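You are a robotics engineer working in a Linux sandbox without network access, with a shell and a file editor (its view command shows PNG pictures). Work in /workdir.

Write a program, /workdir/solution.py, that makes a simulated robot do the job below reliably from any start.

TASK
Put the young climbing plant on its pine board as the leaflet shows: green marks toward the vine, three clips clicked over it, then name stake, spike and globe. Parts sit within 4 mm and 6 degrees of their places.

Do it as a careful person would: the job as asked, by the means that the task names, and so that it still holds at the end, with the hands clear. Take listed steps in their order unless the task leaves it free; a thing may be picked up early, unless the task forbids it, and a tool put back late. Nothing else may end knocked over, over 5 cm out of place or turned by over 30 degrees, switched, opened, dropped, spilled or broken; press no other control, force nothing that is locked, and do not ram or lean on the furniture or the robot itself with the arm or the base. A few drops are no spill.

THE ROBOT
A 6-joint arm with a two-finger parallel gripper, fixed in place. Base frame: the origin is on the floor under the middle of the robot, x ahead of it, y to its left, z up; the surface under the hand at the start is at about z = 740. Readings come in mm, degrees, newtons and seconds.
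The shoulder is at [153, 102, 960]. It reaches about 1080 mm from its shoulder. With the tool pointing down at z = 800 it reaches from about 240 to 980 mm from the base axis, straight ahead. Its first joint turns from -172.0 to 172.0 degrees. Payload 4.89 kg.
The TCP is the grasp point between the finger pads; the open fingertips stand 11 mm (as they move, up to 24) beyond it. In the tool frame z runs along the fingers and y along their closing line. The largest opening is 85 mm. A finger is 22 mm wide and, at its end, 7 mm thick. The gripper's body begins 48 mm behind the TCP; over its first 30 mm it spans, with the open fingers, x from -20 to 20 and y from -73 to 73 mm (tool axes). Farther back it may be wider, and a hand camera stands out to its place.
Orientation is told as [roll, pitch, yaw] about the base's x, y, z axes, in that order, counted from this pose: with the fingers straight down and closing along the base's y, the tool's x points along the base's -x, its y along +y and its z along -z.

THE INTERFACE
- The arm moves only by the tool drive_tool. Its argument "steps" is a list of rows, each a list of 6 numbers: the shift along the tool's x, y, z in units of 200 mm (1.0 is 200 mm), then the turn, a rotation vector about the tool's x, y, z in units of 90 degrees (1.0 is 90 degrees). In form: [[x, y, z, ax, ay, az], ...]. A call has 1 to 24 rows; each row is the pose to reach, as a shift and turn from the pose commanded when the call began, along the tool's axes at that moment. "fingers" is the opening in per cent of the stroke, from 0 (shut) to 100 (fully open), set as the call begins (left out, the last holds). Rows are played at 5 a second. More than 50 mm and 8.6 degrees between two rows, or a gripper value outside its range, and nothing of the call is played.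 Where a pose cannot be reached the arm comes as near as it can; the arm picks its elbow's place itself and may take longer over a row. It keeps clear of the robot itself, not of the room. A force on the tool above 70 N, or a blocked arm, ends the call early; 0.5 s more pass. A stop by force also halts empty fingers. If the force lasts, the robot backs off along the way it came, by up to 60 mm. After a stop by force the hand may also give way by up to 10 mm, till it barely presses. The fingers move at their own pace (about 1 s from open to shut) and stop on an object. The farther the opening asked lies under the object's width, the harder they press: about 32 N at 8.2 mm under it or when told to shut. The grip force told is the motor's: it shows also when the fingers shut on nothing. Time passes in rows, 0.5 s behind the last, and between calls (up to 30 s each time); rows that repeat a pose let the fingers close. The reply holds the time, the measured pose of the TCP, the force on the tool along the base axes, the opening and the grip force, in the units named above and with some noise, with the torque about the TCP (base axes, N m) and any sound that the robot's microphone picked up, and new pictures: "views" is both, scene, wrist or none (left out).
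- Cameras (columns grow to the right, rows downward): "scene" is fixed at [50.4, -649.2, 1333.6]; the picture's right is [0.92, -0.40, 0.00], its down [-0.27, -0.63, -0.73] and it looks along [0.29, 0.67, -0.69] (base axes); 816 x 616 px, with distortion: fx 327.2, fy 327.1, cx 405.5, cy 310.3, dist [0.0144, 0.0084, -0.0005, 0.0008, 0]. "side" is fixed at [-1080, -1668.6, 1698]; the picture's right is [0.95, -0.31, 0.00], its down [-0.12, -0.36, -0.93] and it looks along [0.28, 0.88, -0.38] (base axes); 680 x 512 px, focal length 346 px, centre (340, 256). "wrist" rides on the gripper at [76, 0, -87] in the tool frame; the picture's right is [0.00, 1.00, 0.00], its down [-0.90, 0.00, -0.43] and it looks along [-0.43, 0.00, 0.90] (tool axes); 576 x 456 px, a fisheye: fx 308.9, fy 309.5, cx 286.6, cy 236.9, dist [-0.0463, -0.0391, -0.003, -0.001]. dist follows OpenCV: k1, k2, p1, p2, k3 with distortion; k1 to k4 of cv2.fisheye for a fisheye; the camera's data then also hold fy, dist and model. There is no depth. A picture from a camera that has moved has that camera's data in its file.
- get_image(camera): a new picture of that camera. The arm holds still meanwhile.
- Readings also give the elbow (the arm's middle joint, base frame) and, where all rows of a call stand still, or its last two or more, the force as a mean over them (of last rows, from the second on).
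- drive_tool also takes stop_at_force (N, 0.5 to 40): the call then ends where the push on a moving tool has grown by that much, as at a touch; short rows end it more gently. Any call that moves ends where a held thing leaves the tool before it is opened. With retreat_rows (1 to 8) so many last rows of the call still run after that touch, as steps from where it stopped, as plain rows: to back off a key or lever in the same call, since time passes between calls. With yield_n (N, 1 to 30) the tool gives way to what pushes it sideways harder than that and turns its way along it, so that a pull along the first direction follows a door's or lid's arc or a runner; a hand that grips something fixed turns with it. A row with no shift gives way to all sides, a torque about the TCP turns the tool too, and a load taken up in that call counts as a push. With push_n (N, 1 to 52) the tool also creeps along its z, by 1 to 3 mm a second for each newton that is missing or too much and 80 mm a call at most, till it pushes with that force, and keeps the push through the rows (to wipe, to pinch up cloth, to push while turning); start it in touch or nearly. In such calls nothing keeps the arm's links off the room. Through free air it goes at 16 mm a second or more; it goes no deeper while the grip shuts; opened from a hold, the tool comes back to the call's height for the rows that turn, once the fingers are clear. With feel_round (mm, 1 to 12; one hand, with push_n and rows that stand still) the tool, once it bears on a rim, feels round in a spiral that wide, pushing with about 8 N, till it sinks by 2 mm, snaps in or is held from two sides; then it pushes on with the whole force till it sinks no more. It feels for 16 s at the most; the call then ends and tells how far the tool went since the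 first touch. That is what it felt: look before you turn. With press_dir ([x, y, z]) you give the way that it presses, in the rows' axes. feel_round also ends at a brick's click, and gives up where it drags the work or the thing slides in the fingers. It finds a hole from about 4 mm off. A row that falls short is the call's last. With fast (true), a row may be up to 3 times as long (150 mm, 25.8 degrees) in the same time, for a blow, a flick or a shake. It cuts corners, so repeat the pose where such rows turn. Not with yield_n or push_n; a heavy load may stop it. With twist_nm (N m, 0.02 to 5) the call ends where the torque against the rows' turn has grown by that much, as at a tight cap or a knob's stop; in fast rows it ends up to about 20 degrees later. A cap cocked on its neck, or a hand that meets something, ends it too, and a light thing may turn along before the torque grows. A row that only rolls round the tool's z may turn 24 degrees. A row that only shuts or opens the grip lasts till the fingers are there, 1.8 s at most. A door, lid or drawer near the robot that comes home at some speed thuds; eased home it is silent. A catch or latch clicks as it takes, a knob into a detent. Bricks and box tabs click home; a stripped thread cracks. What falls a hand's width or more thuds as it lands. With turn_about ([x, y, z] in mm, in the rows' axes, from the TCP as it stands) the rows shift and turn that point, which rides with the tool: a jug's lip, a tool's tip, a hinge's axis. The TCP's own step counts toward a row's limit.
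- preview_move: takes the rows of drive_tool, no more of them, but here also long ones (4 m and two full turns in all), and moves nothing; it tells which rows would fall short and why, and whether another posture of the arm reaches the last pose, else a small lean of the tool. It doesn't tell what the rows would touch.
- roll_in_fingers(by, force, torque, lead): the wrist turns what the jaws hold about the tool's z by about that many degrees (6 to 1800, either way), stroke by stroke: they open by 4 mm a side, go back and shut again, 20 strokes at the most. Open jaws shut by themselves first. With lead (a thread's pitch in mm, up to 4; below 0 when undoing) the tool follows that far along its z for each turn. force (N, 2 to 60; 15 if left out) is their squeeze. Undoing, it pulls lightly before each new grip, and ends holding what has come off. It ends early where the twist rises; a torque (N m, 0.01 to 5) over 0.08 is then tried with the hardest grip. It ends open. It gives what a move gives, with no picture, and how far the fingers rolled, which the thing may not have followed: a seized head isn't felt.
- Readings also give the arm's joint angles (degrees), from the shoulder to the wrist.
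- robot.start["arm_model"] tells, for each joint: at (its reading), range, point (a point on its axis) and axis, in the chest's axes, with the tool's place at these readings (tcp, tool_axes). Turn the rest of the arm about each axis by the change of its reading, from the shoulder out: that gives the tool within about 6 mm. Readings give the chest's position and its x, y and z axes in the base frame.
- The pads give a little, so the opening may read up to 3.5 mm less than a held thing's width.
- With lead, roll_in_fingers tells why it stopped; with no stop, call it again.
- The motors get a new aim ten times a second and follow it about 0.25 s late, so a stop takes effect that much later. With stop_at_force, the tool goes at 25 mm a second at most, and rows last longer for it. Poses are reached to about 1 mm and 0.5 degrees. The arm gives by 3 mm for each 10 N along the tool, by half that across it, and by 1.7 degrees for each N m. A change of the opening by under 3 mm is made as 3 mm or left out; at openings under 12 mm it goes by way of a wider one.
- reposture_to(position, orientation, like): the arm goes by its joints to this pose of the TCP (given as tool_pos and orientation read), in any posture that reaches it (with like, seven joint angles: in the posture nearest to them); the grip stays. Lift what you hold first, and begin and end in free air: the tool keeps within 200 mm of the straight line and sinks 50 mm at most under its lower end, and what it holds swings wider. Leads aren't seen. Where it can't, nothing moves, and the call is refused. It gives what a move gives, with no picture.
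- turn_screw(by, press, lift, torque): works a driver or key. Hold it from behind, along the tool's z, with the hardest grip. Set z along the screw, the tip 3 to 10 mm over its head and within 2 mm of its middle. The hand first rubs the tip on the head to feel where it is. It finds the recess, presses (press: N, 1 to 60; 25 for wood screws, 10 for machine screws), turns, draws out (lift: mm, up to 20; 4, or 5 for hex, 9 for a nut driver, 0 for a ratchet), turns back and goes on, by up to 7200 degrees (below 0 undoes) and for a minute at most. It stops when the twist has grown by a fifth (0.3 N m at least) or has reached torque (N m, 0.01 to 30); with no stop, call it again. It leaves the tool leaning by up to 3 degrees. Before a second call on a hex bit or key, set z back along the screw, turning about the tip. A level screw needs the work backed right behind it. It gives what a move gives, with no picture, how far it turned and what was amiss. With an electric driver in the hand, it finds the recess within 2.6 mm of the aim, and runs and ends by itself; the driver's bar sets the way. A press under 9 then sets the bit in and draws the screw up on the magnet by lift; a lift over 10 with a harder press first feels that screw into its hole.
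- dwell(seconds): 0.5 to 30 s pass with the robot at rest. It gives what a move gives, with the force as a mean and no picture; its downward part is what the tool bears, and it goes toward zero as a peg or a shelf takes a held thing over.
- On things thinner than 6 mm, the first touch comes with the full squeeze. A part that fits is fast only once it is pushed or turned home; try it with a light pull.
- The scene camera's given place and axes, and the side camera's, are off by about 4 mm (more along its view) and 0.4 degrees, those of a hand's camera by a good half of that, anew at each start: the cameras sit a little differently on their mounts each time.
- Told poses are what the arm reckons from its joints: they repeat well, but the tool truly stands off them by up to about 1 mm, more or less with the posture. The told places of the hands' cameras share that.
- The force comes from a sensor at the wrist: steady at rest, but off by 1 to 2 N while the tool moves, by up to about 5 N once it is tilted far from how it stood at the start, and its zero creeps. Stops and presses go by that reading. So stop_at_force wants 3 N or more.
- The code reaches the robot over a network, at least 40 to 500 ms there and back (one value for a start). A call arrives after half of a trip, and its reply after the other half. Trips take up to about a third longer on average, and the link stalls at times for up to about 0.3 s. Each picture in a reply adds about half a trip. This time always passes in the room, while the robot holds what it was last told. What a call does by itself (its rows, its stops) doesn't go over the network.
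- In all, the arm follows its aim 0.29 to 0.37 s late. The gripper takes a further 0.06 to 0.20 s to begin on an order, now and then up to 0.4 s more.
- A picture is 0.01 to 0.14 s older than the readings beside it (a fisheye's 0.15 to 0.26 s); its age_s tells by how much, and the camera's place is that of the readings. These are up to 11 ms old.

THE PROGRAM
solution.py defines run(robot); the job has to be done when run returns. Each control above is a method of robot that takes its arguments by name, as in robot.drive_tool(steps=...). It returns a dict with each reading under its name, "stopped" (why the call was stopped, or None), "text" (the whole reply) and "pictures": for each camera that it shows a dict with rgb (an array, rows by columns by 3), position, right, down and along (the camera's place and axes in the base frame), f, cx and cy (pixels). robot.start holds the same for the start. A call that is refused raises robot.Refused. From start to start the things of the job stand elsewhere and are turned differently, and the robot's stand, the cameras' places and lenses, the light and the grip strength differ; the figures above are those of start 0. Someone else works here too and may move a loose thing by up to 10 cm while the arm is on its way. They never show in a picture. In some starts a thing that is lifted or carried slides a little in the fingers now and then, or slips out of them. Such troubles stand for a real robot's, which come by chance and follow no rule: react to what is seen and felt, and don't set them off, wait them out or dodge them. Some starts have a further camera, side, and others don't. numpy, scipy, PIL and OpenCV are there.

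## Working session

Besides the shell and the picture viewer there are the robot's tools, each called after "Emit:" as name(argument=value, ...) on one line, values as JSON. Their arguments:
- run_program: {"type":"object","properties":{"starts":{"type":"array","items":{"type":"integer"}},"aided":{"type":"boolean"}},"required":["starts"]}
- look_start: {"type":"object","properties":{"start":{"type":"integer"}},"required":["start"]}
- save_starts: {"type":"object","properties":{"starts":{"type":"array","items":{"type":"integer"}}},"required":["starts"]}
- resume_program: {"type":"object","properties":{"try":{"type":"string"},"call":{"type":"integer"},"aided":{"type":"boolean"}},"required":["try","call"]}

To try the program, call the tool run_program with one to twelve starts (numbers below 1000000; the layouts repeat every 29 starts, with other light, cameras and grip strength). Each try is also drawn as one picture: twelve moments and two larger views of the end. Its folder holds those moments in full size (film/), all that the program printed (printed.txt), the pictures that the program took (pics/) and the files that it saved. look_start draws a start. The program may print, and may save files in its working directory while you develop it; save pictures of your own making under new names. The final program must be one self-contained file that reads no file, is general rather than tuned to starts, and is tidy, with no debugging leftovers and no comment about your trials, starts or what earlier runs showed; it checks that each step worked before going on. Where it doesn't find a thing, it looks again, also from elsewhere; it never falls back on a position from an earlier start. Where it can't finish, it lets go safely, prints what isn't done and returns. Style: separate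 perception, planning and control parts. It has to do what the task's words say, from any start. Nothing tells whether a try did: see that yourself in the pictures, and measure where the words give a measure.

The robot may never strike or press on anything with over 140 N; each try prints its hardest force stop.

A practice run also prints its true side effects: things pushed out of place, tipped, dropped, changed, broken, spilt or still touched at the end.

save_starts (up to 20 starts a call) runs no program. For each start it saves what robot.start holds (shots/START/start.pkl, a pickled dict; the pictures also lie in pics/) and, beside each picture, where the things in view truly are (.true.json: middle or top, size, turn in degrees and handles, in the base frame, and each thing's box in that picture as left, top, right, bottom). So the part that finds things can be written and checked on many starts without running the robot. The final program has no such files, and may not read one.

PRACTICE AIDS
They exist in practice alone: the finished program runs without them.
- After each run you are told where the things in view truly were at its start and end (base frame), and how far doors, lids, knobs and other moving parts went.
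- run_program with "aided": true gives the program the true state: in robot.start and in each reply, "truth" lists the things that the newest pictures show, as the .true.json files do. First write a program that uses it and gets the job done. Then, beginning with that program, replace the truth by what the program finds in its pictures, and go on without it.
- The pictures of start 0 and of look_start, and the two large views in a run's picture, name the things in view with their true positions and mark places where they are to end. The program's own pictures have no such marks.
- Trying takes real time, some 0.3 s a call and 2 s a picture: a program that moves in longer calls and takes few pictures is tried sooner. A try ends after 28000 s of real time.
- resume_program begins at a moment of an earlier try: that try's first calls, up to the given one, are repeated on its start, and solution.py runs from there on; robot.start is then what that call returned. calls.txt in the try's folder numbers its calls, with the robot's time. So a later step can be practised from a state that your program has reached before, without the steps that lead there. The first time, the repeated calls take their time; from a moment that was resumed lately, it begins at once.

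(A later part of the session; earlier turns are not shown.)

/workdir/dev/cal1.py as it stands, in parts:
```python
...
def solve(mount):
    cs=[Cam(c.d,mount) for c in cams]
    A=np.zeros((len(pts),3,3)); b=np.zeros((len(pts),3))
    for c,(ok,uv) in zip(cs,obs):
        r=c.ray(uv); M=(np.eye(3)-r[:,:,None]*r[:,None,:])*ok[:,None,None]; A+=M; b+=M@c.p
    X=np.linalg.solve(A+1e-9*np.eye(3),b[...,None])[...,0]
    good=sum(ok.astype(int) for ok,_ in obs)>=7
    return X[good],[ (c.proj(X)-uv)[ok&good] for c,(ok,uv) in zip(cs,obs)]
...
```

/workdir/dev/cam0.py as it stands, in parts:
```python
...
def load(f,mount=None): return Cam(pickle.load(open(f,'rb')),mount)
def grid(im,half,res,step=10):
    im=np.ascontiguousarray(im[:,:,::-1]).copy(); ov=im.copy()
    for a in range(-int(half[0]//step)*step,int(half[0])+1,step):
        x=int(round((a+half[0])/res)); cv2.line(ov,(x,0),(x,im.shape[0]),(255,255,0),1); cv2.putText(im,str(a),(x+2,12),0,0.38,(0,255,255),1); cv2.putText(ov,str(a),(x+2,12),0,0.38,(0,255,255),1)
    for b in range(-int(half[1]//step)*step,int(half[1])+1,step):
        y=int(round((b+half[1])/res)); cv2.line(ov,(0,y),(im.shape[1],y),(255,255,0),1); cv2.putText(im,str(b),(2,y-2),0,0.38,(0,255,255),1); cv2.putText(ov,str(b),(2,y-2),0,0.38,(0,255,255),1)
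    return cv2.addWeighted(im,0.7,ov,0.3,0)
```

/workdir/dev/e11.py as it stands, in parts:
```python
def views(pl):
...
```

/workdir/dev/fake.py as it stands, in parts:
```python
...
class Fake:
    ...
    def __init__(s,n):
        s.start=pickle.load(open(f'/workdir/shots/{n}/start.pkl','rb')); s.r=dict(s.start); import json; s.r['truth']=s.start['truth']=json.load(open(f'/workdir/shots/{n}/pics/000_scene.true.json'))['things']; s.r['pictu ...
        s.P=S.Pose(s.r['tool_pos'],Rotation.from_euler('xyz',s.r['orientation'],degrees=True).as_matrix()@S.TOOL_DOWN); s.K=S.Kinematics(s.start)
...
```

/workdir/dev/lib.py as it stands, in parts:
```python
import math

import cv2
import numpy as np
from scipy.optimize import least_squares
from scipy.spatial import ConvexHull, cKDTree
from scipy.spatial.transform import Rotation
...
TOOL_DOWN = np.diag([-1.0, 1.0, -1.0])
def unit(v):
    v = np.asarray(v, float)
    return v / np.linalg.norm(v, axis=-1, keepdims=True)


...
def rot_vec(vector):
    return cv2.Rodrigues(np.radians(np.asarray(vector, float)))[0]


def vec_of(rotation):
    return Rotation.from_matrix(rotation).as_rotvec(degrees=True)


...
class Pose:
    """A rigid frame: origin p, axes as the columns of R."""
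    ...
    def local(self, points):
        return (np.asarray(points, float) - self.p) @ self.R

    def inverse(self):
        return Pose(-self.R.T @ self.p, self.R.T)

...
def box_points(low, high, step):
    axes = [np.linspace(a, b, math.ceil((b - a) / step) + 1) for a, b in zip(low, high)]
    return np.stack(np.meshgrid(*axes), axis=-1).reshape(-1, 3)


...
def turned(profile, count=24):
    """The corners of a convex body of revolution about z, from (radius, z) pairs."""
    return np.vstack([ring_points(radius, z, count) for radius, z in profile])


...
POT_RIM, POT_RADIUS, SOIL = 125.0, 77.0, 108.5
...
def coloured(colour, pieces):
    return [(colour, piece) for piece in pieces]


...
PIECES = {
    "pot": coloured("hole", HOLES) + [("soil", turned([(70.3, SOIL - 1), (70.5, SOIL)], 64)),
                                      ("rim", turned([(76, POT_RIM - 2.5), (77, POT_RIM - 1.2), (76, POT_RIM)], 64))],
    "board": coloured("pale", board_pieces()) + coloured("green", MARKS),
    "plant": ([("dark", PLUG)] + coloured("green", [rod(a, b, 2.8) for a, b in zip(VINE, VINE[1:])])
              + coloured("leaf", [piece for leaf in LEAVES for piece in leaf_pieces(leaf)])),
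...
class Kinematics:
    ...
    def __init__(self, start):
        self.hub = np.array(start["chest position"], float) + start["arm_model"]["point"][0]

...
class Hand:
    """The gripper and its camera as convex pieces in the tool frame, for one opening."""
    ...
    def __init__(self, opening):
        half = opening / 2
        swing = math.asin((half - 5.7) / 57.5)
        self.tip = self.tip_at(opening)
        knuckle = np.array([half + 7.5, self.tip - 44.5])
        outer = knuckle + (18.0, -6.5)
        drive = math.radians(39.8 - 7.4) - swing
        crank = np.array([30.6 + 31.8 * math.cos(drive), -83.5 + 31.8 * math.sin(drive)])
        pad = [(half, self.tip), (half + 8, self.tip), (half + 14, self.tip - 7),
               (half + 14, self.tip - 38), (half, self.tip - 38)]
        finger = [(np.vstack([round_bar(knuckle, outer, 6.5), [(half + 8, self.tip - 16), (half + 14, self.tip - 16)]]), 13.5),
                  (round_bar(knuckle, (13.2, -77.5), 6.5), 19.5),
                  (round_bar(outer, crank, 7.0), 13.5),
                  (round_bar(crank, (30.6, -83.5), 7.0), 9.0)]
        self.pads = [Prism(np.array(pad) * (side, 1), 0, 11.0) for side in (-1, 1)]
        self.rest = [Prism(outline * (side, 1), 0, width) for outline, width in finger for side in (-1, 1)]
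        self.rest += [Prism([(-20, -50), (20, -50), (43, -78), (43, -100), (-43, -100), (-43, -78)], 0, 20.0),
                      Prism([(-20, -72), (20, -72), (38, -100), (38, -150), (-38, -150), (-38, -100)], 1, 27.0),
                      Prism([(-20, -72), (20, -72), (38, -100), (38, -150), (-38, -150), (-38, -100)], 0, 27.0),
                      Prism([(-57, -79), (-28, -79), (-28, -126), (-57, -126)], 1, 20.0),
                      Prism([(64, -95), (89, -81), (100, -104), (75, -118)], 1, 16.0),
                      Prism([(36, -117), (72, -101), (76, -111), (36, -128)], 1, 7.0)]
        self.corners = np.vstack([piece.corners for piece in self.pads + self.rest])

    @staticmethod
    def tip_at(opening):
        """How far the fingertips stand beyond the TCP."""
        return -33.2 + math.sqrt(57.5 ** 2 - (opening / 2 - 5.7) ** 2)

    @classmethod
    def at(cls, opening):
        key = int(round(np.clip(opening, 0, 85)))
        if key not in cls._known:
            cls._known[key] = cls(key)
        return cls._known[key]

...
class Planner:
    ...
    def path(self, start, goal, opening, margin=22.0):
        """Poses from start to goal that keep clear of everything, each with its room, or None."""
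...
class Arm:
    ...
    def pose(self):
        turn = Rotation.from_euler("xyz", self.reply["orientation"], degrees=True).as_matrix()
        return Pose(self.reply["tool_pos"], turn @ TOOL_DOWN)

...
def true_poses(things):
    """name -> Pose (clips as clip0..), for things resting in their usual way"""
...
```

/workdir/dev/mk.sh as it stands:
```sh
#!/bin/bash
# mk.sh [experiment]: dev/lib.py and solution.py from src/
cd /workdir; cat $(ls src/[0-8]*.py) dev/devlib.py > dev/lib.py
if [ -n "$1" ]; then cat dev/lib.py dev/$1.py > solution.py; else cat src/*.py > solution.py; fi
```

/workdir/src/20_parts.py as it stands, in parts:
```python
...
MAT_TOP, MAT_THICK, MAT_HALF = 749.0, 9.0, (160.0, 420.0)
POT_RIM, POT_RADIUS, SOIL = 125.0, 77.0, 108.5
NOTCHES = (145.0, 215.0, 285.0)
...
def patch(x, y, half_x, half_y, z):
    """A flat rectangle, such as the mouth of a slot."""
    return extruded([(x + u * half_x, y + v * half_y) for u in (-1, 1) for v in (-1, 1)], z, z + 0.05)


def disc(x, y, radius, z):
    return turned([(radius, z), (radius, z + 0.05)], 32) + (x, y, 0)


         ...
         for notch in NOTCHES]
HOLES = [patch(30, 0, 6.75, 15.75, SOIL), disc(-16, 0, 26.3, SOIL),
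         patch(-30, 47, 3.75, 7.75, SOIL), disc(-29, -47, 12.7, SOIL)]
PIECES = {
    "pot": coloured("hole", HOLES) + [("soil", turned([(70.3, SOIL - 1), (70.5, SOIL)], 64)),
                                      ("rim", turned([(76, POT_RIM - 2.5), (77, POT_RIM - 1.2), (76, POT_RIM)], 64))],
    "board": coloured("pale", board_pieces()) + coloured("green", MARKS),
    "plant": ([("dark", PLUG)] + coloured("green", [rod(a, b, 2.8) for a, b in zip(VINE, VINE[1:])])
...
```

```bash
cd /workdir && cat > src/30_vision.py <<'EOF'


# ======================================================================================
# Perception: pictures, colours and the fitting of shapes
# ======================================================================================

def ramp(value, zero, one):
    return np.clip((value - zero) / (one - zero), 0, 1)


# How well a shade fits a material, from its logarithmic brightness, warmth and greenness beside the grey mat's.
MATERIALS = {
    "green": lambda light, warm, green: ramp(green, 0.05, 0.17),
    "blue": lambda light, warm, green: ramp(warm, -0.07, -0.2),
    "clay": lambda light, warm, green: ramp(warm / 2 - green, 0.17, 0.36),
    "wood": lambda light, warm, green: ramp(warm, 0.12, 0.3) * ramp(green, 0.2, 0.1),
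    "pale": lambda light, warm, green: ramp(light, -0.15, 0.3) * ramp(warm, 0.3, 0.1) * ramp(green, 0.15, 0.05),
    "dark": lambda light, warm, green: ramp(light, -0.35, -0.7) * ramp(warm, 0.5, 0.25) * ramp(green, 0.15, 0.05),
    "hole": lambda light, warm, green: ramp(light, -0.8, -1.5),
    "soil": lambda light, warm, green: np.maximum(ramp(light, -0.25, -0.65), ramp(warm, 0.3, 0.5)),
    "rim": lambda light, warm, green: ramp(light, -0.2, 0.15) * ramp(warm, 0.3, 0.1),
}
SEE_THROUGH = ("hole", "soil", "rim")


class Lens:
    """What the hand camera has learnt about itself: how it sits on its mount, and its colour cast."""

    def __init__(self):
        self.mount = Pose()
        self.cast = np.zeros(3, np.float32)


class View:
    """A picture of the hand camera, and where it was taken."""

    FIELD = 56.0

    def __init__(self, picture, lens, tool, opening):
        left, _, right = np.linalg.svd(np.column_stack([picture[axis] for axis in ("right", "down", "along")]))
        self.told = Pose(picture["position"], left @ right)
        self.lens, self.tool, self.opening = lens, tool, opening
        self.focal = np.array([picture["f"], picture["fy"]])
        self.centre = np.array([picture["cx"], picture["cy"]])
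        self.dist = np.r_[np.array(picture["dist"])[::-1], 1.0]
        self.rgb = cv2.GaussianBlur(np.array(picture["rgb"], np.float32), (0, 0), 0.6)
        height, width = self.rgb.shape[:2]
        self.level = float(np.median(np.log(self.rgb[height // 10:height * 6 // 10:3, width // 6:-width // 6:3].mean(axis=2) + 14)))
        self._open = None

    @property
    def pose(self):
        return self.told @ self.lens.mount

    def pixels(self, local):
        """Where points, given in the camera's frame, appear in the picture."""
        off = np.hypot(local[..., 0], local[..., 1]) + 1e-9
        angle = np.minimum(np.arctan2(off, local[..., 2]), 1.15)
        return local[..., :2] * (angle * np.polyval(self.dist, angle * angle) / off)[..., None] * self.focal + self.centre

    def project(self, points):
        return self.pixels(self.pose.local(points))

    def covers(self, pixels, border=4.0):
        angle = math.radians(self.FIELD)
        radius = self.focal[0] * angle * np.polyval(self.dist, angle * angle)
        size = np.array(self.rgb.shape[1::-1]) - 1
        return (np.all((pixels > border) & (pixels < size - border), axis=-1)
                & (np.linalg.norm(pixels - self.centre, axis=-1) < radius - border))

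    @property
    def open_area(self):
        """A mask of the pixels that show the room and not the hand."""
        if self._open is None:
            rows, columns = np.indices(self.rgb.shape[:2])
            mask = self.covers(np.dstack([columns, rows])).astype(np.uint8)
            for piece in Hand.at(self.opening).in_view:
                outline = cv2.convexHull(self.project(self.tool(piece)).astype(np.int32))
                cv2.fillConvexPoly(mask, outline, 0)
            self._open = cv2.erode(mask, np.ones((7, 7), np.uint8)).astype(np.float32)
        return self._open

    @staticmethod
    def read(image, pixels):
        pixels = pixels.astype(np.float32)
        return cv2.remap(image, pixels[..., 0], pixels[..., 1], cv2.INTER_LINEAR)

    def shade(self, rgb):
        red, green, blue = np.moveaxis(np.log(rgb + 14) - self.lens.cast, -1, 0)
        return (red + green + blue) / 3 - self.level, red - blue, green - (red + blue) / 2

    def edges(self, pixels, normals, materials, creases, reach):
        """For each expected edge point: offsets along its normal at which the picture has an edge, and their merit."""
        steps = np.arange(-reach - 2, reach + 2.1, 0.5)
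        line = pixels[:, None] + steps[:, None] * normals[:, None]
        side = normals[:, None, ::-1] * (1, -1)
        profile = sum(self.read(self.rgb, line + k * side) for k in (-1, 0, 1)) / 3
        slope = np.linalg.norm(profile[:, 2:] - profile[:, :-2], axis=2)
        before, here, after = slope[:, 2:-4], slope[:, 3:-3], slope[:, 4:-2]
        offsets = steps[4:-4] + 0.25 * np.clip((after - before) / np.maximum(2 * here - before - after, 1e-6), -1, 1)
        contrast = here / (profile[:, 4:-4].mean(axis=2) + 40)
        merit = ((here >= before) & (here > after)) * ramp(contrast, 0.02, 0.1)
        shades = self.shade(profile)
        for material in set(materials):
            rows = materials == material
            likeness = MATERIALS[material](*(shade[rows] for shade in shades))
            inside, outside = likeness[:, :-8], likeness[:, 8:]
            if material == "pale":
                fitting = 0.5 * ramp(shades[2][rows, :-8], 0.15, 0.05) * (1 + ramp(inside - outside, -0.1, 0.1))
            else:
                fitting = np.sqrt(inside) * (0.15 + 0.85 * ramp(inside - outside, -0.05, 0.3))
            merit[rows] *= np.where(creases[rows, None], 0.5 * np.sqrt(inside * outside), fitting)
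        best = np.argsort(-merit, axis=1)[:, :6]
        return np.take_along_axis(offsets, best, 1), np.take_along_axis(merit, best, 1)


class Shape:
    """Convex pieces of known materials, whose edges can be looked for in pictures."""

    def __init__(self, pieces):
        planes, edges, self.first = [], [], []
        for index, (_, corners) in enumerate(pieces):
            hull = ConvexHull(corners)
            self.first.append(sum(map(len, planes)))
            planes.append(hull.equations[np.unique(hull.equations.round(4), axis=0, return_index=True)[1]])
            for face, others in enumerate(hull.neighbors):
                for k, other in enumerate(others):
                    normals = hull.equations[[face, other], :3]
                    if other > face and normals[0] @ normals[1] < 0.9999:
                        edges.append(np.r_[corners[np.delete(hull.simplices[face], k)].ravel(), normals.ravel(), index])
        edges = np.array(edges)
        self.planes = np.vstack(planes)
        self.ends, self.normals = edges[:, :6].reshape(-1, 2, 3), edges[:, 6:12].reshape(-1, 2, 3)
        self.owner = edges[:, 12].astype(int)
        self.materials = np.array([material for material, _ in pieces])
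        self.solid = ~np.isin(self.materials, SEE_THROUGH)
        corners = np.vstack([corners for _, corners in pieces])
        self.centre = (corners.min(axis=0) + corners.max(axis=0)) / 2
        self.reach = np.linalg.norm(corners - self.centre, axis=1).max()

    def lead(self, eye, points):
        """For each point and piece: how far before the point its line of sight enters the piece, or -inf."""
        far = np.linalg.norm(points - eye, axis=1, keepdims=True)
        rate = (((points - eye) / far) @ self.planes[:, :3].T).astype(np.float32) + np.float32(1e-9)
        meet = -(self.planes[:, :3] @ eye + self.planes[:, 3]).astype(np.float32) / rate
        enter = np.maximum.reduceat(np.where(rate < 0, meet, 0), self.first, axis=1)
        leave = np.minimum.reduceat(np.where(rate > 0, meet, np.inf), self.first, axis=1)
        return np.where(enter < leave, far - enter, -np.inf)

    def hides(self, eye, points, slack=1.5):
        hidden = np.zeros(len(points), bool)
        rays = unit(points - eye)
        passing = np.linalg.norm(np.cross(rays, self.centre - eye), axis=1) < self.reach
        if passing.any():
            hidden[passing] = (self.lead(eye, points[passing])[:, self.solid] > slack).any(axis=1)
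        return hidden

    def outline(self, eye, step):
        """Points on the edges seen from the eye, their outward directions, materials, and which are mere creases."""
        facing = np.einsum("ijk,ik->ij", self.normals, unit(eye - self.ends.mean(axis=1)))
        rim = facing[:, 0] * facing[:, 1] < 0
        sharp = np.sum(self.normals[:, 0] * self.normals[:, 1], axis=1) < 0.5
        crease = (facing.min(axis=1) > 0.25) & sharp & np.isin(self.materials[self.owner], ("green", "clay"))
        chosen = np.flatnonzero((rim | crease) & (self.materials[self.owner] != "leaf"))
        lengths = np.linalg.norm(self.ends[chosen, 1] - self.ends[chosen, 0], axis=1)
        stations = np.cumsum(lengths)
        marks = np.arange(step / 2, stations[-1], step)
        index = np.searchsorted(stations, marks)
        share = np.clip((stations[index] - marks) / lengths[index], 0.1, 0.9)[:, None]
        edge = chosen[index]
        run = self.ends[edge, 1] - self.ends[edge, 0]
        points = self.ends[edge, 0] + share * run
        across = np.cross(unit(run), unit(points - eye))
        sidelong = np.linalg.norm(across, axis=1) > 0.3
        outward = unit(across) * np.sign(np.sum(across * self.normals[edge].sum(axis=1), axis=1) + 1e-9)[:, None]
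        materials, crease = self.materials[self.owner[edge]], crease[edge]
        lead = self.lead(eye, points + 0.35 * outward)
        alike = (lead > -np.inf) & (self.materials == materials[:, None])
        shown = np.where(crease, ~(lead[:, self.solid] > 1.5).any(axis=1), ~(alike | (lead > 2.0) & self.solid).any(axis=1))
        for face in (0, 1):
            beside = points[crease] + 0.3 * self.normals[edge[crease], face] - 0.3 * self.normals[edge[crease], 1 - face]
            shown[crease] &= ~self.hides(eye, beside, 0.0)
        shown &= sidelong
        return points[shown], outward[shown], materials[shown], crease[shown]


SHAPES = {name: Shape(pieces) for name, pieces in PIECES.items()}


class Sighting:
    """A fitted pose, the share of its expected edges that were found, and how many were in view."""

    def __init__(self, pose, shares, counts):
        self.pose, self.shares, self.counts = pose, np.array(shares), np.array(counts)
        self.count = int(self.counts.sum())
        self.share = float(self.shares @ self.counts / max(self.count, 1))


class Matches:
    """The edges of a shape that one view should show, and the edges that it does show near them."""

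    def __init__(self, view, shape, pose, screens, reach):
        eye = view.pose.p
        scale = np.linalg.norm(eye - pose(shape.centre)) / view.focal[0]
        points, outward, materials, creases = shape.outline(pose.local(eye), max(2.5 * scale, shape.reach / 45))
        world, outward = pose(points), outward @ pose.R.T
        pixels = view.project(world)
        shown = view.covers(pixels)
        for screen, place in [(Hand.at(view.opening).shape, view.tool)] + screens:
            for side in (-1.2, 1.2):
                shown[shown] = ~screen.hides(place.local(eye), place.local(world[shown] + side * scale * outward[shown]), 3.0)
        self.view, self.points, self.pixels = view, points[shown], pixels[shown]
        self.count = len(self.points)
        if self.count:
            along = np.cross(unit(world - eye), outward)[shown]
            tangents = unit(view.project(world[shown] + 0.1 * along) - self.pixels)[:, ::-1] * (1, -1)
            sense = np.sum(tangents * (view.project(world[shown] + 0.1 * outward[shown]) - self.pixels), axis=1)
            self.normals = tangents * np.sign(sense)[:, None]
            self.materials, self.creases = materials[shown], creases[shown]
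            self.offsets, self.merits = view.edges(self.pixels, self.normals, self.materials, self.creases, reach)

    def shifts(self, pose, camera):
        """How far the edge points move along their normals with the shape and the camera placed so."""
        return np.sum((self.view.pixels(camera.local(pose(self.points))) - self.pixels) * self.normals, axis=1)

    def pull(self, shifts, spread):
        """The gap from each edge point to the edges near it, and the trust in that gap."""
        gaps = self.offsets - shifts[:, None]
        weights = self.merits * np.exp(-0.5 * (gaps / spread) ** 2)
        total = weights.sum(axis=1)
        return np.sum(weights * gaps, axis=1) / (total + 1e-9), total / (total + 0.25)

    def share(self):
        found = ((np.abs(self.offsets) < 1.2) * ramp(self.merits, 0.05, 0.3)).max(axis=1)
        return float(np.average(found, weights=np.where(self.creases, 0.2, 1.0)))


def fit_shape(shape, views, guess, freedom, screens=(), slack=4.0, frame=None, calibrate=False):
    """Moves a shape from its guessed pose till its edges lie on those in the views.

    `freedom` tells how far it may stray along and about the axes of `frame`, `slack` how far off its edges may be.
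    """
    frame = frame or guess
    held = frame.inverse() @ guess
    lens = views[0].lens
    prior = np.r_[freedom, (2.5, 2.5, 3.0, 0.3, 0.3, 0.3)] if calibrate else np.array(freedom, float)
    state, mount = np.zeros(len(prior)), lens.mount

    def placed(values):
        return frame.nudged(values[:6]) @ held, mount.nudged(values[6:]) if calibrate else mount

    def spread_in(view, size):
        return float(np.clip(size * view.focal[0] / np.linalg.norm(view.pose.p - guess(shape.centre)), 0.7, 14.0))

    for size in [slack * 0.45 ** k for k in range(6) if slack * 0.45 ** k > 0.6] + [0.35, 0.0]:
        pose, lens.mount = placed(state)
        matches = [Matches(view, shape, pose, list(screens), math.ceil(2.2 * spread_in(view, size))) for view in views]
        seen = [match for match in matches if match.count]
        if not seen or not size:
            break
        nudged = [placed(state + 0.05 * axis) for axis in np.eye(len(prior))]
        rates = [np.column_stack([match.shifts(p, match.view.told @ m) for p, m in nudged]) / 0.05 for match in seen]
        step = np.zeros(len(prior))
        for narrowing in np.geomspace(1.0, 0.5, 8):
            normal, right = np.diag(prior ** -2.0), -(state + step) / prior ** 2
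            for match, rate in zip(seen, rates):
                spread = spread_in(match.view, size * narrowing)
                gaps, trust = match.pull(rate @ step, spread)
                weights = trust * min(1.0, 80 / match.count) / (0.5 * spread + 0.2) ** 2
                normal, right = normal + (rate.T * weights) @ rate, right + (rate.T * weights) @ gaps
            step += np.linalg.solve(normal, right)
        state += step
    return Sighting(pose, [match.share() if match.count else 0.0 for match in matches], [match.count for match in matches])
EOF
python3 - <<'EOF'
s=open('/workdir/src/40_arm.py').read()
s=s.replace('''        self.corners = np.vstack([piece.corners for piece in self.pads + self.rest])
''','''        self.corners = np.vstack([piece.corners for piece in self.pads + self.rest])
        self.in_view = [piece.corners for piece in self.pads + self.rest[:-2]]

    @functools.cached_property
    def shape(self):
        return Shape(coloured("hand", self.in_view))
''')
open('/workdir/src/40_arm.py','w').write(s)
s=open('/workdir/src/10_geometry.py').read()
s=s.replace('import math\n','import functools\nimport itertools\nimport math\n',1).replace('from scipy.optimize import least_squares\n','')
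open('/workdir/src/10_geometry.py','w').write(s)
EOF
cat > dev/vt.py <<'EOF'
import sys,glob,json,time; sys.path.insert(0,'/workdir/dev')
from lib import *
np.set_printoptions(precision=2,suppress=True,linewidth=170)
def loadv(f,lens):
    d=pickle.load(open(f,'rb'))
    tool=Pose(d['tool_pos'],Rotation.from_euler('xyz',d['orientation'],degrees=True).as_matrix()@TOOL_DOWN)
    v=View(d,lens,tool,d['grip']); v.truth=d.get('truth'); v.raw=d['rgb']; v.name=f.split('/')[-1]; return v
def start_truth(n): return true_poses(json.load(open(f'/workdir/shots/{n}/pics/000_scene.true.json'))['things'])
def setcast(lens,views,M):
    P=M(box_points((-140,-400,0),(140,400,0.01),20))[None]; t=[]
    for v in views:
        px=v.project(P); ok=v.read(v.open_area,px)>0.9; t.append(np.log(v.read(v.rgb,px)[ok]+14))
    t=np.vstack(t); lens.cast=np.median(t-t.mean(1,keepdims=True),axis=0)
def draw(v,shape,pose,screens=(),size=300,pad=15):
    m=Matches(v,shape,pose,list(screens),2)
    if not m.count: return np.zeros((size,size,3),np.uint8)
    lo,hi=m.pixels.min(0),m.pixels.max(0); c=(lo+hi)/2; s=size/(max(hi-lo)+2*pad)
    A=np.array([[s,0,size/2-s*c[0]],[0,s,size/2-s*c[1]]]); im=cv2.warpAffine(np.ascontiguousarray(v.raw[:,:,::-1]),A,(size,size),flags=cv2.INTER_CUBIC)
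    ok=((np.abs(m.offsets)<1.2)*m.merits).max(1)>0.15
    for p,o,cr in zip(m.pixels,ok,m.creases): cv2.circle(im,tuple(np.round((p@A[:,:2].T+A[:,2])*16).astype(int)),16,((0,255,255) if cr else (255,255,0)) if o else (0,0,255),-1,cv2.LINE_AA,4)
    cv2.putText(im,f'{v.name[:-4]} {m.share():.2f}',(2,12),0,0.42,(255,0,255),1); return im
def sheet(ims,cols,out='/workdir/v/a.png'):
    while len(ims)%cols: ims.append(np.zeros_like(ims[0]))
    cv2.imwrite(out,np.vstack([np.hstack(ims[i:i+cols]) for i in range(0,len(ims),cols)]))
def delta(A,B): D=A.inverse()@B; return np.r_[D.p,vec_of(D.R)]
def resid(views,shape,pose,screens=()):
    R={}
    for v in views:
        m=Matches(v,shape,pose,list(screens),3)
        if not m.count: continue
        g,t=m.pull(np.zeros(m.count),1.0); sc=np.linalg.norm(pose(m.points)-v.pose.p,axis=1)/309
        for k in set(m.materials):
            r=(m.materials==k)&(t>0.5)&~m.creases; R.setdefault(k,[]).extend((g*sc)[r])
    return {str(k):(round(float(np.median(v)),2),round(float(np.std(v)),2)) for k,v in R.items() if len(v)}
EOF
cat > dev/t5.py <<'EOF'
from vt import *
ims=[]
for D in sorted(glob.glob('runs/029_*')):
    n=int(D.split('start')[1]); W=start_truth(n); lens=Lens()
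    setcast(lens,[loadv(f,lens) for f in sorted(glob.glob(D+'/s?.pkl'))],W['mat'])
    V=[loadv(f,lens) for f in sorted(glob.glob(D+'/pot?.pkl'))]
    t=time.time(); s=fit_shape(SHAPES['pot'],V,W['pot'],(5,5,3,0.01,0.01,5),slack=4,calibrate=True)
    print(n,delta(W['pot'],s.pose),s.shares,delta(Pose(),lens.mount),round(time.time()-t,2),resid(V,SHAPES['pot'],s.pose))
    if n in(13,17): ims+=[draw(v,SHAPES['pot'],s.pose,size=380) for v in V]
sheet(ims,5)
EOF
dev/mk.sh; python3 dev/t5.py
```

```text
13 [ 0.07 -0.01 -0.84  0.    0.   -0.38] [0.57 0.56 0.53 0.5  0.38] [-2.92  3.99  3.47  0.95  0.55  0.01] 0.69 {'rim': (-0.05, 0.41), 'hole': (-0.31, 0.54), 'soil': (0.34, 0.43)}
14 [ 1.05 -0.79 -0.3  -0.   -0.   -0.9 ] [0.56 0.55 0.52 0.5  0.47] [-3.15  5.2   7.73  0.94  0.51  0.25] 0.49 {'rim': (-0.04, 0.45), 'hole': (-0.15, 0.51), 'soil': (0.35, 0.45)}
17 [ 0.87 -0.58 -0.04 -0.   -0.   -1.61] [0.56 0.56 0.47 0.55 0.53] [-0.05  1.17  8.91  0.96  0.49  0.38] 0.55 {'rim': (-0.07, 0.42), 'hole': (-0.14, 0.49), 'soil': (0.49, 0.48)}
18 [-0.34  0.73 -0.22 -0.    0.   -0.31] [0.62 0.53 0.48 0.52 0.46] [ 0.85  3.89  4.05  0.79 -0.59 -0.3 ] 0.64 {'rim': (0.04, 0.43), 'hole': (-0.18, 0.56), 'soil': (0.42, 0.47)}
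21 [-0.57  0.1  -1.03 -0.   -0.   -1.6 ] [0.57 0.48 0.54] [-1.39  2.99  7.62  0.77  0.47  0.33] 0.26 {'rim': (-0.01, 0.46), 'hole': (-0.09, 0.53), 'soil': (0.18, 0.42)}
28 [-0.65 -0.59 -0.98 -0.   -0.    1.17] [0.59 0.55 0.49 0.6  0.42] [-0.17  2.2   7.37  0.25 -0.13  0.09] 0.43 {'rim': (-0.03, 0.34), 'hole': (-0.04, 0.58), 'soil': (-0.0, 0.53)}
5 [-1.39 -0.01 -0.58 -0.   -0.   -1.27] [0.56 0.55 0.49 0.51] [-1.13  4.51  7.84  0.76  0.6   0.45] 0.36 {'rim': (0.01, 0.46), 'hole': (-0.24, 0.51), 'soil': (0.43, 0.47)}
9 [ 0.89 -0.03 -0.07  0.   -0.   -1.21] [0.57 0.51 0.47 0.53 0.46] [0.68 6.85 6.49 0.78 0.21 0.32] 0.44 {'rim': (-0.0, 0.35), 'hole': (-0.31, 0.53), 'soil': (0.46, 0.49)}
```

View /workdir/v/a.png

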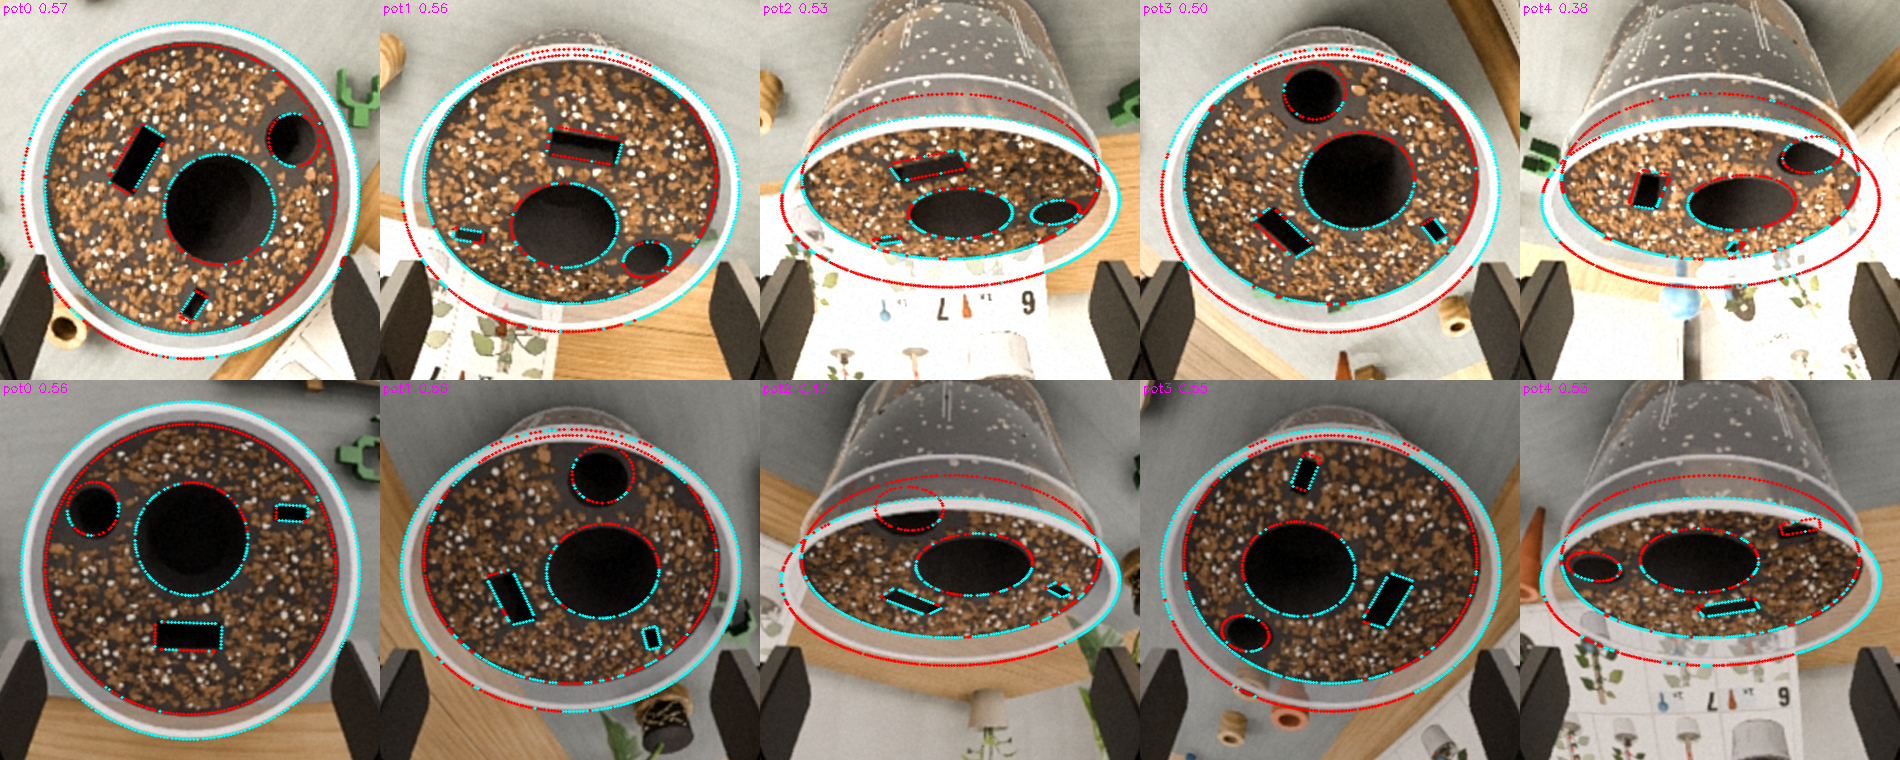

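```bash
cd /workdir && cat > dev/t6.py <<'EOF'
from vt import *
from scipy.optimize import least_squares
def ortho(v,P,half,res,z):
    a=np.arange(-half,half+1e-6,res); G=np.dstack(list(np.meshgrid(a,a))+[np.full((len(a),len(a)),z)])
    px=v.project(P(G)).astype(np.float32); return cv2.remap(v.raw,px[...,0],px[...,1],cv2.INTER_CUBIC)
def texcal(V,P,lens,z=110):
    res=0.4
    for it in range(2):
        O=[cv2.cvtColor(ortho(v,P,80,res,z),cv2.COLOR_RGB2GRAY).astype(np.float32) for v in V]
        O=[np.clip(128+50*(o-cv2.GaussianBlur(o,(0,0),6))/(np.sqrt(cv2.GaussianBlur((o-cv2.GaussianBlur(o,(0,0),6))**2,(0,0),10))+5),0,255).astype(np.uint8) for o in O]
        m=np.zeros_like(O[0]); cv2.circle(m,(200,200),int(62/res),255,-1)
        pts=cv2.goodFeaturesToTrack(O[0],150,0.05,10,mask=m); obs=[]
        for o,v in zip(O,V):
            q,st,_=cv2.calcOpticalFlowPyrLK(O[0],o,pts,None,winSize=(21,21),maxLevel=3-it*2)
            b,_,_=cv2.calcOpticalFlowPyrLK(o,O[0],q,None,winSize=(21,21),maxLevel=3-it*2)
            ok=(st[:,0]>0)&(np.linalg.norm(b-pts,axis=2)[:,0]<0.7)&(np.linalg.norm(q-pts-np.median(q-pts,axis=0),axis=2)[:,0]<8)
            obs.append((ok,unit(v.pose.local(P(np.c_[q[:,0]*res-80,np.full(len(q),z)])))))
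        good=sum(ok.astype(int) for ok,_ in obs)>=3
        def solve(x):
            cs=[v.told@Pose(x[:3],rot_vec(x[3:])) for v in V]; A=np.zeros((len(pts),3,3)); b=np.zeros((len(pts),3))
            for c,(ok,r) in zip(cs,obs):
                r=r@c.R.T; M=(np.eye(3)-r[:,:,None]*r[:,None,:])*ok[:,None,None]; A+=M; b+=M@c.p
            Xs=np.linalg.solve(A+1e-9*np.eye(3),b[...,None])[...,0]
            return Xs[good],[309*(unit(c.local(Xs))-r)[ok&good] for c,(ok,r) in zip(cs,obs)]
        r=least_squares(lambda x:np.r_[np.concatenate(solve(x)[1]).ravel(),x[:3]/2.5*1.5,x[3:]/0.25*1.5],np.zeros(6),loss='soft_l1',f_scale=0.7)
        lens.mount=Pose(r.x[:3],rot_vec(r.x[3:]))
    Xs,e=solve(r.x); return r.x,np.median(Xs[:,2]),[round(float(np.sqrt((k**2).sum(1).mean())),2) if len(k) else 0 for k in e],[len(k) for k in e]
if __name__=='__main__':
  out={}
  for D in sorted(glob.glob('runs/029_*')):
    n=int(D.split('start')[1]); W=start_truth(n); lens=Lens()
    setcast(lens,[loadv(f,lens) for f in sorted(glob.glob(D+'/s?.pkl'))],W['mat'])
    V=[loadv(f,lens) for f in sorted(glob.glob(D+'/pot?.pkl'))]
    x,z,e,c=texcal(V,W['pot'],lens); print(n,x,round(z,2),e,c); out[n]=(x,lens.cast)
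  pickle.dump(out,open('dev/mounts.pkl','wb'))
EOF
python3 dev/t6.py; python3 -c "import numpy as np; print(np.load('/workdir/dev/mount0.npy'))"
```

```text
13 [-0.95  0.94 -1.01  0.02 -0.03 -0.02] 858.34 [0.25, 0.36, 0.5, 0.44, 0.52] [149, 148, 110, 149, 124]
14 [-1.43  1.59 -0.04 -0.17 -0.02  0.04] 858.99 [0.33, 0.33, 0.52, 0.29, 0.59] [149, 148, 98, 148, 108]
17 [ 1.23 -1.97 -0.14  0.05  0.14 -0.05] 859.22 [0.46, 0.4, 0.4, 0.35, 0.5] [148, 148, 102, 148, 94]
18 [-1.07  0.74  0.41 -0.16  0.06  0.13] 859.08 [0.23, 0.24, 0.3, 0.25, 0.32] [148, 148, 120, 147, 114]
21 [-0.11  1.22 -0.12 -0.    0.02 -0.02] 858.97 [0.24, 0.29, 0.21] [118, 118, 118]
28 [-0.39  1.41  0.49 -0.04 -0.07 -0.06] 859.1 [0.24, 0.3, 0.52, 0.18, 0.45] [150, 148, 116, 149, 124]
5 [ 0.64  1.92 -0.35 -0.08  0.13  0.02] 858.41 [0.26, 0.33, 0.45, 0.25] [148, 148, 107, 148]
9 [ 0.71  3.37 -0.15 -0.2   0.18 -0.06] 858.74 [0.31, 0.24, 0.34, 0.26, 0.57] [148, 148, 120, 146, 121]
[-1.99334851  1.11439408  2.65744986 -0.03286911 -0.05703117 -0.06409101]
```

```bash
cd /workdir && cat >> dev/vt.py <<'EOF'
def run_lens(n):
    x,c=pickle.load(open('/workdir/dev/mounts.pkl','rb'))[n]; l=Lens(); l.mount=Pose(x[:3],rot_vec(x[3:])); l.cast=c; return l
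EOF
cat > dev/t7.py <<'EOF'
from t6 import *
rows=[]; acc=[]
for D in sorted(glob.glob('runs/029_*')):
    n=int(D.split('start')[1]); W=start_truth(n); lens=run_lens(n)
    V=[loadv(f,lens) for f in sorted(glob.glob(D+'/pot?.pkl'))]
    s=fit_shape(Shape(PIECES['pot'][:4]),V,W['pot'],(5,5,3,0.01,0.01,5),slack=2); P=s.pose
    print(n,delta(W['pot'],P),s.shares)
    acc.append(ortho(V[0],P,80,0.16,SOIL).astype(float)); 
    if n==17: side=[ortho(v,P,80,0.16,SOIL) for v in V]
a=np.mean(acc,0); a=255*(a/255)**0.6
from cam0 import grid
cv2.imwrite('v/a.png',grid(a.astype(np.uint8),(80,80),0.16,10))
g=np.mean(acc,0).mean(2)
def prof(p0,d,lo,hi):
    t=np.arange(lo,hi,0.1); d=np.array(d,float); o=[]
    for w in (-1.5,0,1.5):
        q=(np.array(p0)+w*d[::-1]+t[:,None]*d+80)/0.16; o.append(cv2.remap(g.astype(np.float32),q[None,:,0].astype(np.float32),q[None,:,1].astype(np.float32),1)[0])
    o=cv2.GaussianBlur(np.mean(o,0)[None],(0,0),2)[0]; return round(float(t[np.abs(np.gradient(o)).argmax()]),2)
for nm,c,hx,hy in (('slot',(30,0),6.75,15.75),('round',(-16,0),26.3,26.3),('stake',(-30,47),3.75,7.75),('spike',(-29,-47),12.7,12.7),('soil',(0,0),70.5,70.5)):
    print(nm,[prof(c,(1,0),s*hx-1.6,s*hx+1.6) for s in (-1,1)],[prof(c,(0,1),s*hy-1.6,s*hy+1.6) for s in (-1,1)])
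EOF
python3 dev/t7.py
```

```text
13 [-0.09 -0.06  0.12  0.   -0.    0.05] [0.84 0.88 0.78 0.83 0.63]
14 [ 1.19 -0.55  1.04 -0.   -0.    0.54] [0.96 0.93 0.79 0.94 0.76]
17 [ 0.99 -0.49  1.33  0.   -0.    0.22] [0.88 0.84 0.72 0.81 0.79]
18 [-0.11  0.52  0.81  0.   -0.01 -0.61] [0.9  0.9  0.8  0.84 0.87]
21 [-0.33  0.19  0.96 -0.   -0.    0.12] [0.93 0.9  0.98]
28 [-0.62 -0.7   1.05 -0.   -0.    0.52] [1.   0.95 0.85 0.91 0.82]
5 [-1.02  0.27  0.57 -0.   -0.    0.38] [0.95 0.79 0.85 0.97]
9 [ 1.1  -0.16  0.67  0.   -0.    0.2 ] [0.95 0.93 0.85 0.91 0.8 ]
slot [-6.55, 6.65] [-15.85, 15.35]
round [-26.5, 26.1] [-26.3, 26.5]
stake [-3.45, 3.85] [-7.45, 8.75]
spike [-12.2, 13.1] [-12.5, 12.6]
soil [-71.8, 69.3] [-70.4, 69.7]
```

View /workdir/v/a.png

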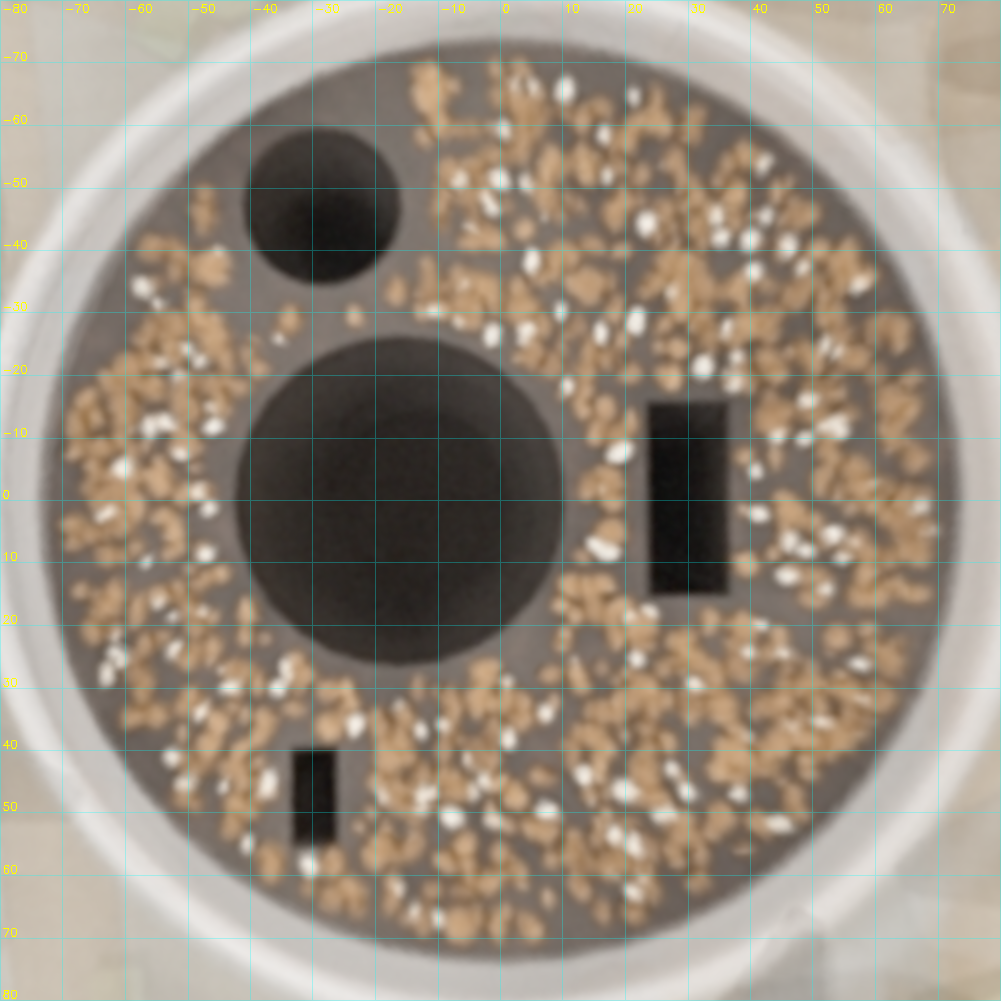

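```bash
cd /workdir && cat > dev/t8.py <<'EOF'
from vt import *
R=[]
for D in sorted(glob.glob('runs/029_*')):
    n=int(D.split('start')[1]); W=start_truth(n); lens=run_lens(n)
    V=[loadv(f,lens) for f in sorted(glob.glob(D+'/pot?.pkl'))]
    P=fit_shape(Shape(PIECES['pot'][:4]),V,W['pot'],(5,5,3,0.01,0.01,5),slack=2).pose
    out=[]
    for pc in PIECES['pot'][:4]+[('soil',turned([(73.4,SOIL-0.1),(73.5,SOIL)],64)),('rim',turned([(75.7,POT_RIM-2.6),(77,POT_RIM-1.3),(75.7,POT_RIM)],64))]:
        sh=Shape([pc]); s=fit_shape(sh,V,P,(2,2,2,.001,.001,.001),slack=1.5); out.append(np.r_[delta(P,s.pose)[:3],list(resid(V,sh,s.pose).values())[0],s.share])
    R.append(out)
print(np.mean(R,0)); print(np.std(R,0))
EOF
python3 dev/t8.py
```

```text
[[ 0.07 -0.31 -0.04 -0.08  0.33  0.88]
 [-0.22  0.11  0.05  0.18  0.21  0.91]
 [ 0.14  0.36 -0.04  0.02  0.31  0.83]
 [ 0.44  0.01 -0.02 -0.09  0.18  0.95]
 [-0.19 -0.01  0.38  0.04  0.41  0.72]
 [ 0.23  0.52  0.39  0.03  0.47  0.38]]
[[0.36 0.09 0.17 0.1  0.04 0.03]
 [0.16 0.11 0.04 0.18 0.02 0.03]
 [0.12 0.53 0.15 0.04 0.04 0.04]
 [0.38 0.3  0.14 0.1  0.03 0.04]
 [0.15 0.14 0.7  0.12 0.1  0.05]
 [1.9  1.35 1.13 0.05 0.05 0.05]]
```

```bash
cd /workdir && python3 - <<'EOF'
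s=open('src/20_parts.py').read()
a=s.index('    "pot": coloured'); b=s.index('    "board": coloured')
s=s[:a]+'''    "pot": coloured("hole", HOLES) + [("soil", disc(0, 0, 73.5, SOIL)), ("mouth", disc(0, 0, 72.5, POT_RIM))],
'''+s[b:]
s=s.replace('turned([(radius, z), (radius, z + 0.05)], 32)','turned([(radius, z), (radius, z + 0.05)], 24 + int(radius) // 2)')
s=s.replace('''HOLES = [patch(30, 0, 6.75, 15.75, SOIL), disc(-16, 0, 26.3, SOIL),
         patch(-30, 47, 3.75, 7.75, SOIL), disc(-29, -47, 12.7, SOIL)]''','''HOLES = [patch(30.1, 0, 6.7, 15.7, SOIL), disc(-16.1, 0, 26.5, SOIL),
         patch(-30, 47.2, 3.75, 7.75, SOIL), disc(-28.6, -47.2, 12.65, SOIL)]''').replace('125.0, 77.0, 108.5','125.0, 77.0, 109.0')
open('src/20_parts.py','w').write(s)
s=open('src/30_vision.py').read()
s=s.replace('''    "rim": lambda light, warm, green: ramp(light, -0.2, 0.15) * ramp(warm, 0.3, 0.1),
''','').replace('SEE_THROUGH = ("hole", "soil", "rim")','SEE_THROUGH = ("hole", "soil", "mouth")')
s=s.replace('(self.materials[self.owner] != "leaf")','np.isin(self.materials[self.owner], list(MATERIALS))')
s=s.replace('''        shown &= sidelong
''','''        shown &= sidelong & (lead[:, self.materials == "mouth"] > -np.inf).all(axis=1)
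''')
open('src/30_vision.py','w').write(s)
EOF
sed -i 's/delta(Pose(),lens.mount)/delta(run_lens(n).mount,lens.mount)/' dev/t5.py; dev/mk.sh; python3 dev/t5.py
```

```text
13 [-0.06 -0.17 -0.16 -0.    0.    0.1 ] [0.98 0.95 0.83 0.97 0.78] [ 0.38  0.13 -2.6   0.03 -0.11 -0.  ] 0.29 {'soil': (0.06, 0.25), 'hole': (-0.04, 0.32)}
14 [ 1.13 -0.65  0.34 -0.    0.   -0.05] [0.98 0.97 0.95 0.98 0.86] [ 0.43 -0.27  1.64 -0.02 -0.15  0.27] 0.3 {'soil': (0.02, 0.23), 'hole': (-0.03, 0.29)}
17 [ 1.07 -0.34  0.54 -0.    0.    0.1 ] [0.97 0.98 0.92 0.97 0.92] [-0.73 -0.65  3.48 -0.16  0.18 -0.17] 0.32 {'soil': (0.02, 0.22), 'hole': (-0.06, 0.3)}
18 [-0.1   0.5   0.41 -0.   -0.   -0.57] [0.98 0.96 0.87 0.97 0.91] [ 0.04 -0.44 -1.92 -0.1  -0.   -0.12] 0.3 {'soil': (0.05, 0.16), 'hole': (-0.06, 0.25)}
21 [-0.38  0.18  0.02  0.   -0.   -0.17] [0.96 0.92 0.99] [ 0.47 -0.87  1.08 -0.14 -0.14 -0.01] 0.19 {'soil': (0.04, 0.15), 'hole': (-0.04, 0.24)}
28 [-0.78 -0.83  0.54  0.    0.    0.37] [1.   0.98 0.93 0.95 0.85] [-0.22 -0.31  1.03 -0.09  0.02 -0.09] 0.28 {'soil': (0.07, 0.24), 'hole': (-0.03, 0.29)}
5 [-1.05  0.3  -0.03  0.   -0.   -0.11] [0.99 0.95 0.91 0.98] [ 0.3  -0.69  2.49 -0.17 -0.11  0.13] 0.25 {'soil': (0.04, 0.15), 'hole': (-0.05, 0.26)}
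9 [ 1.06 -0.12  0.08  0.   -0.   -0.07] [0.99 0.98 0.86 0.96 0.88] [-0.03 -0.98  1.15 -0.25  0.   -0.01] 0.3 {'soil': (0.09, 0.2), 'hole': (-0.06, 0.29)}
```

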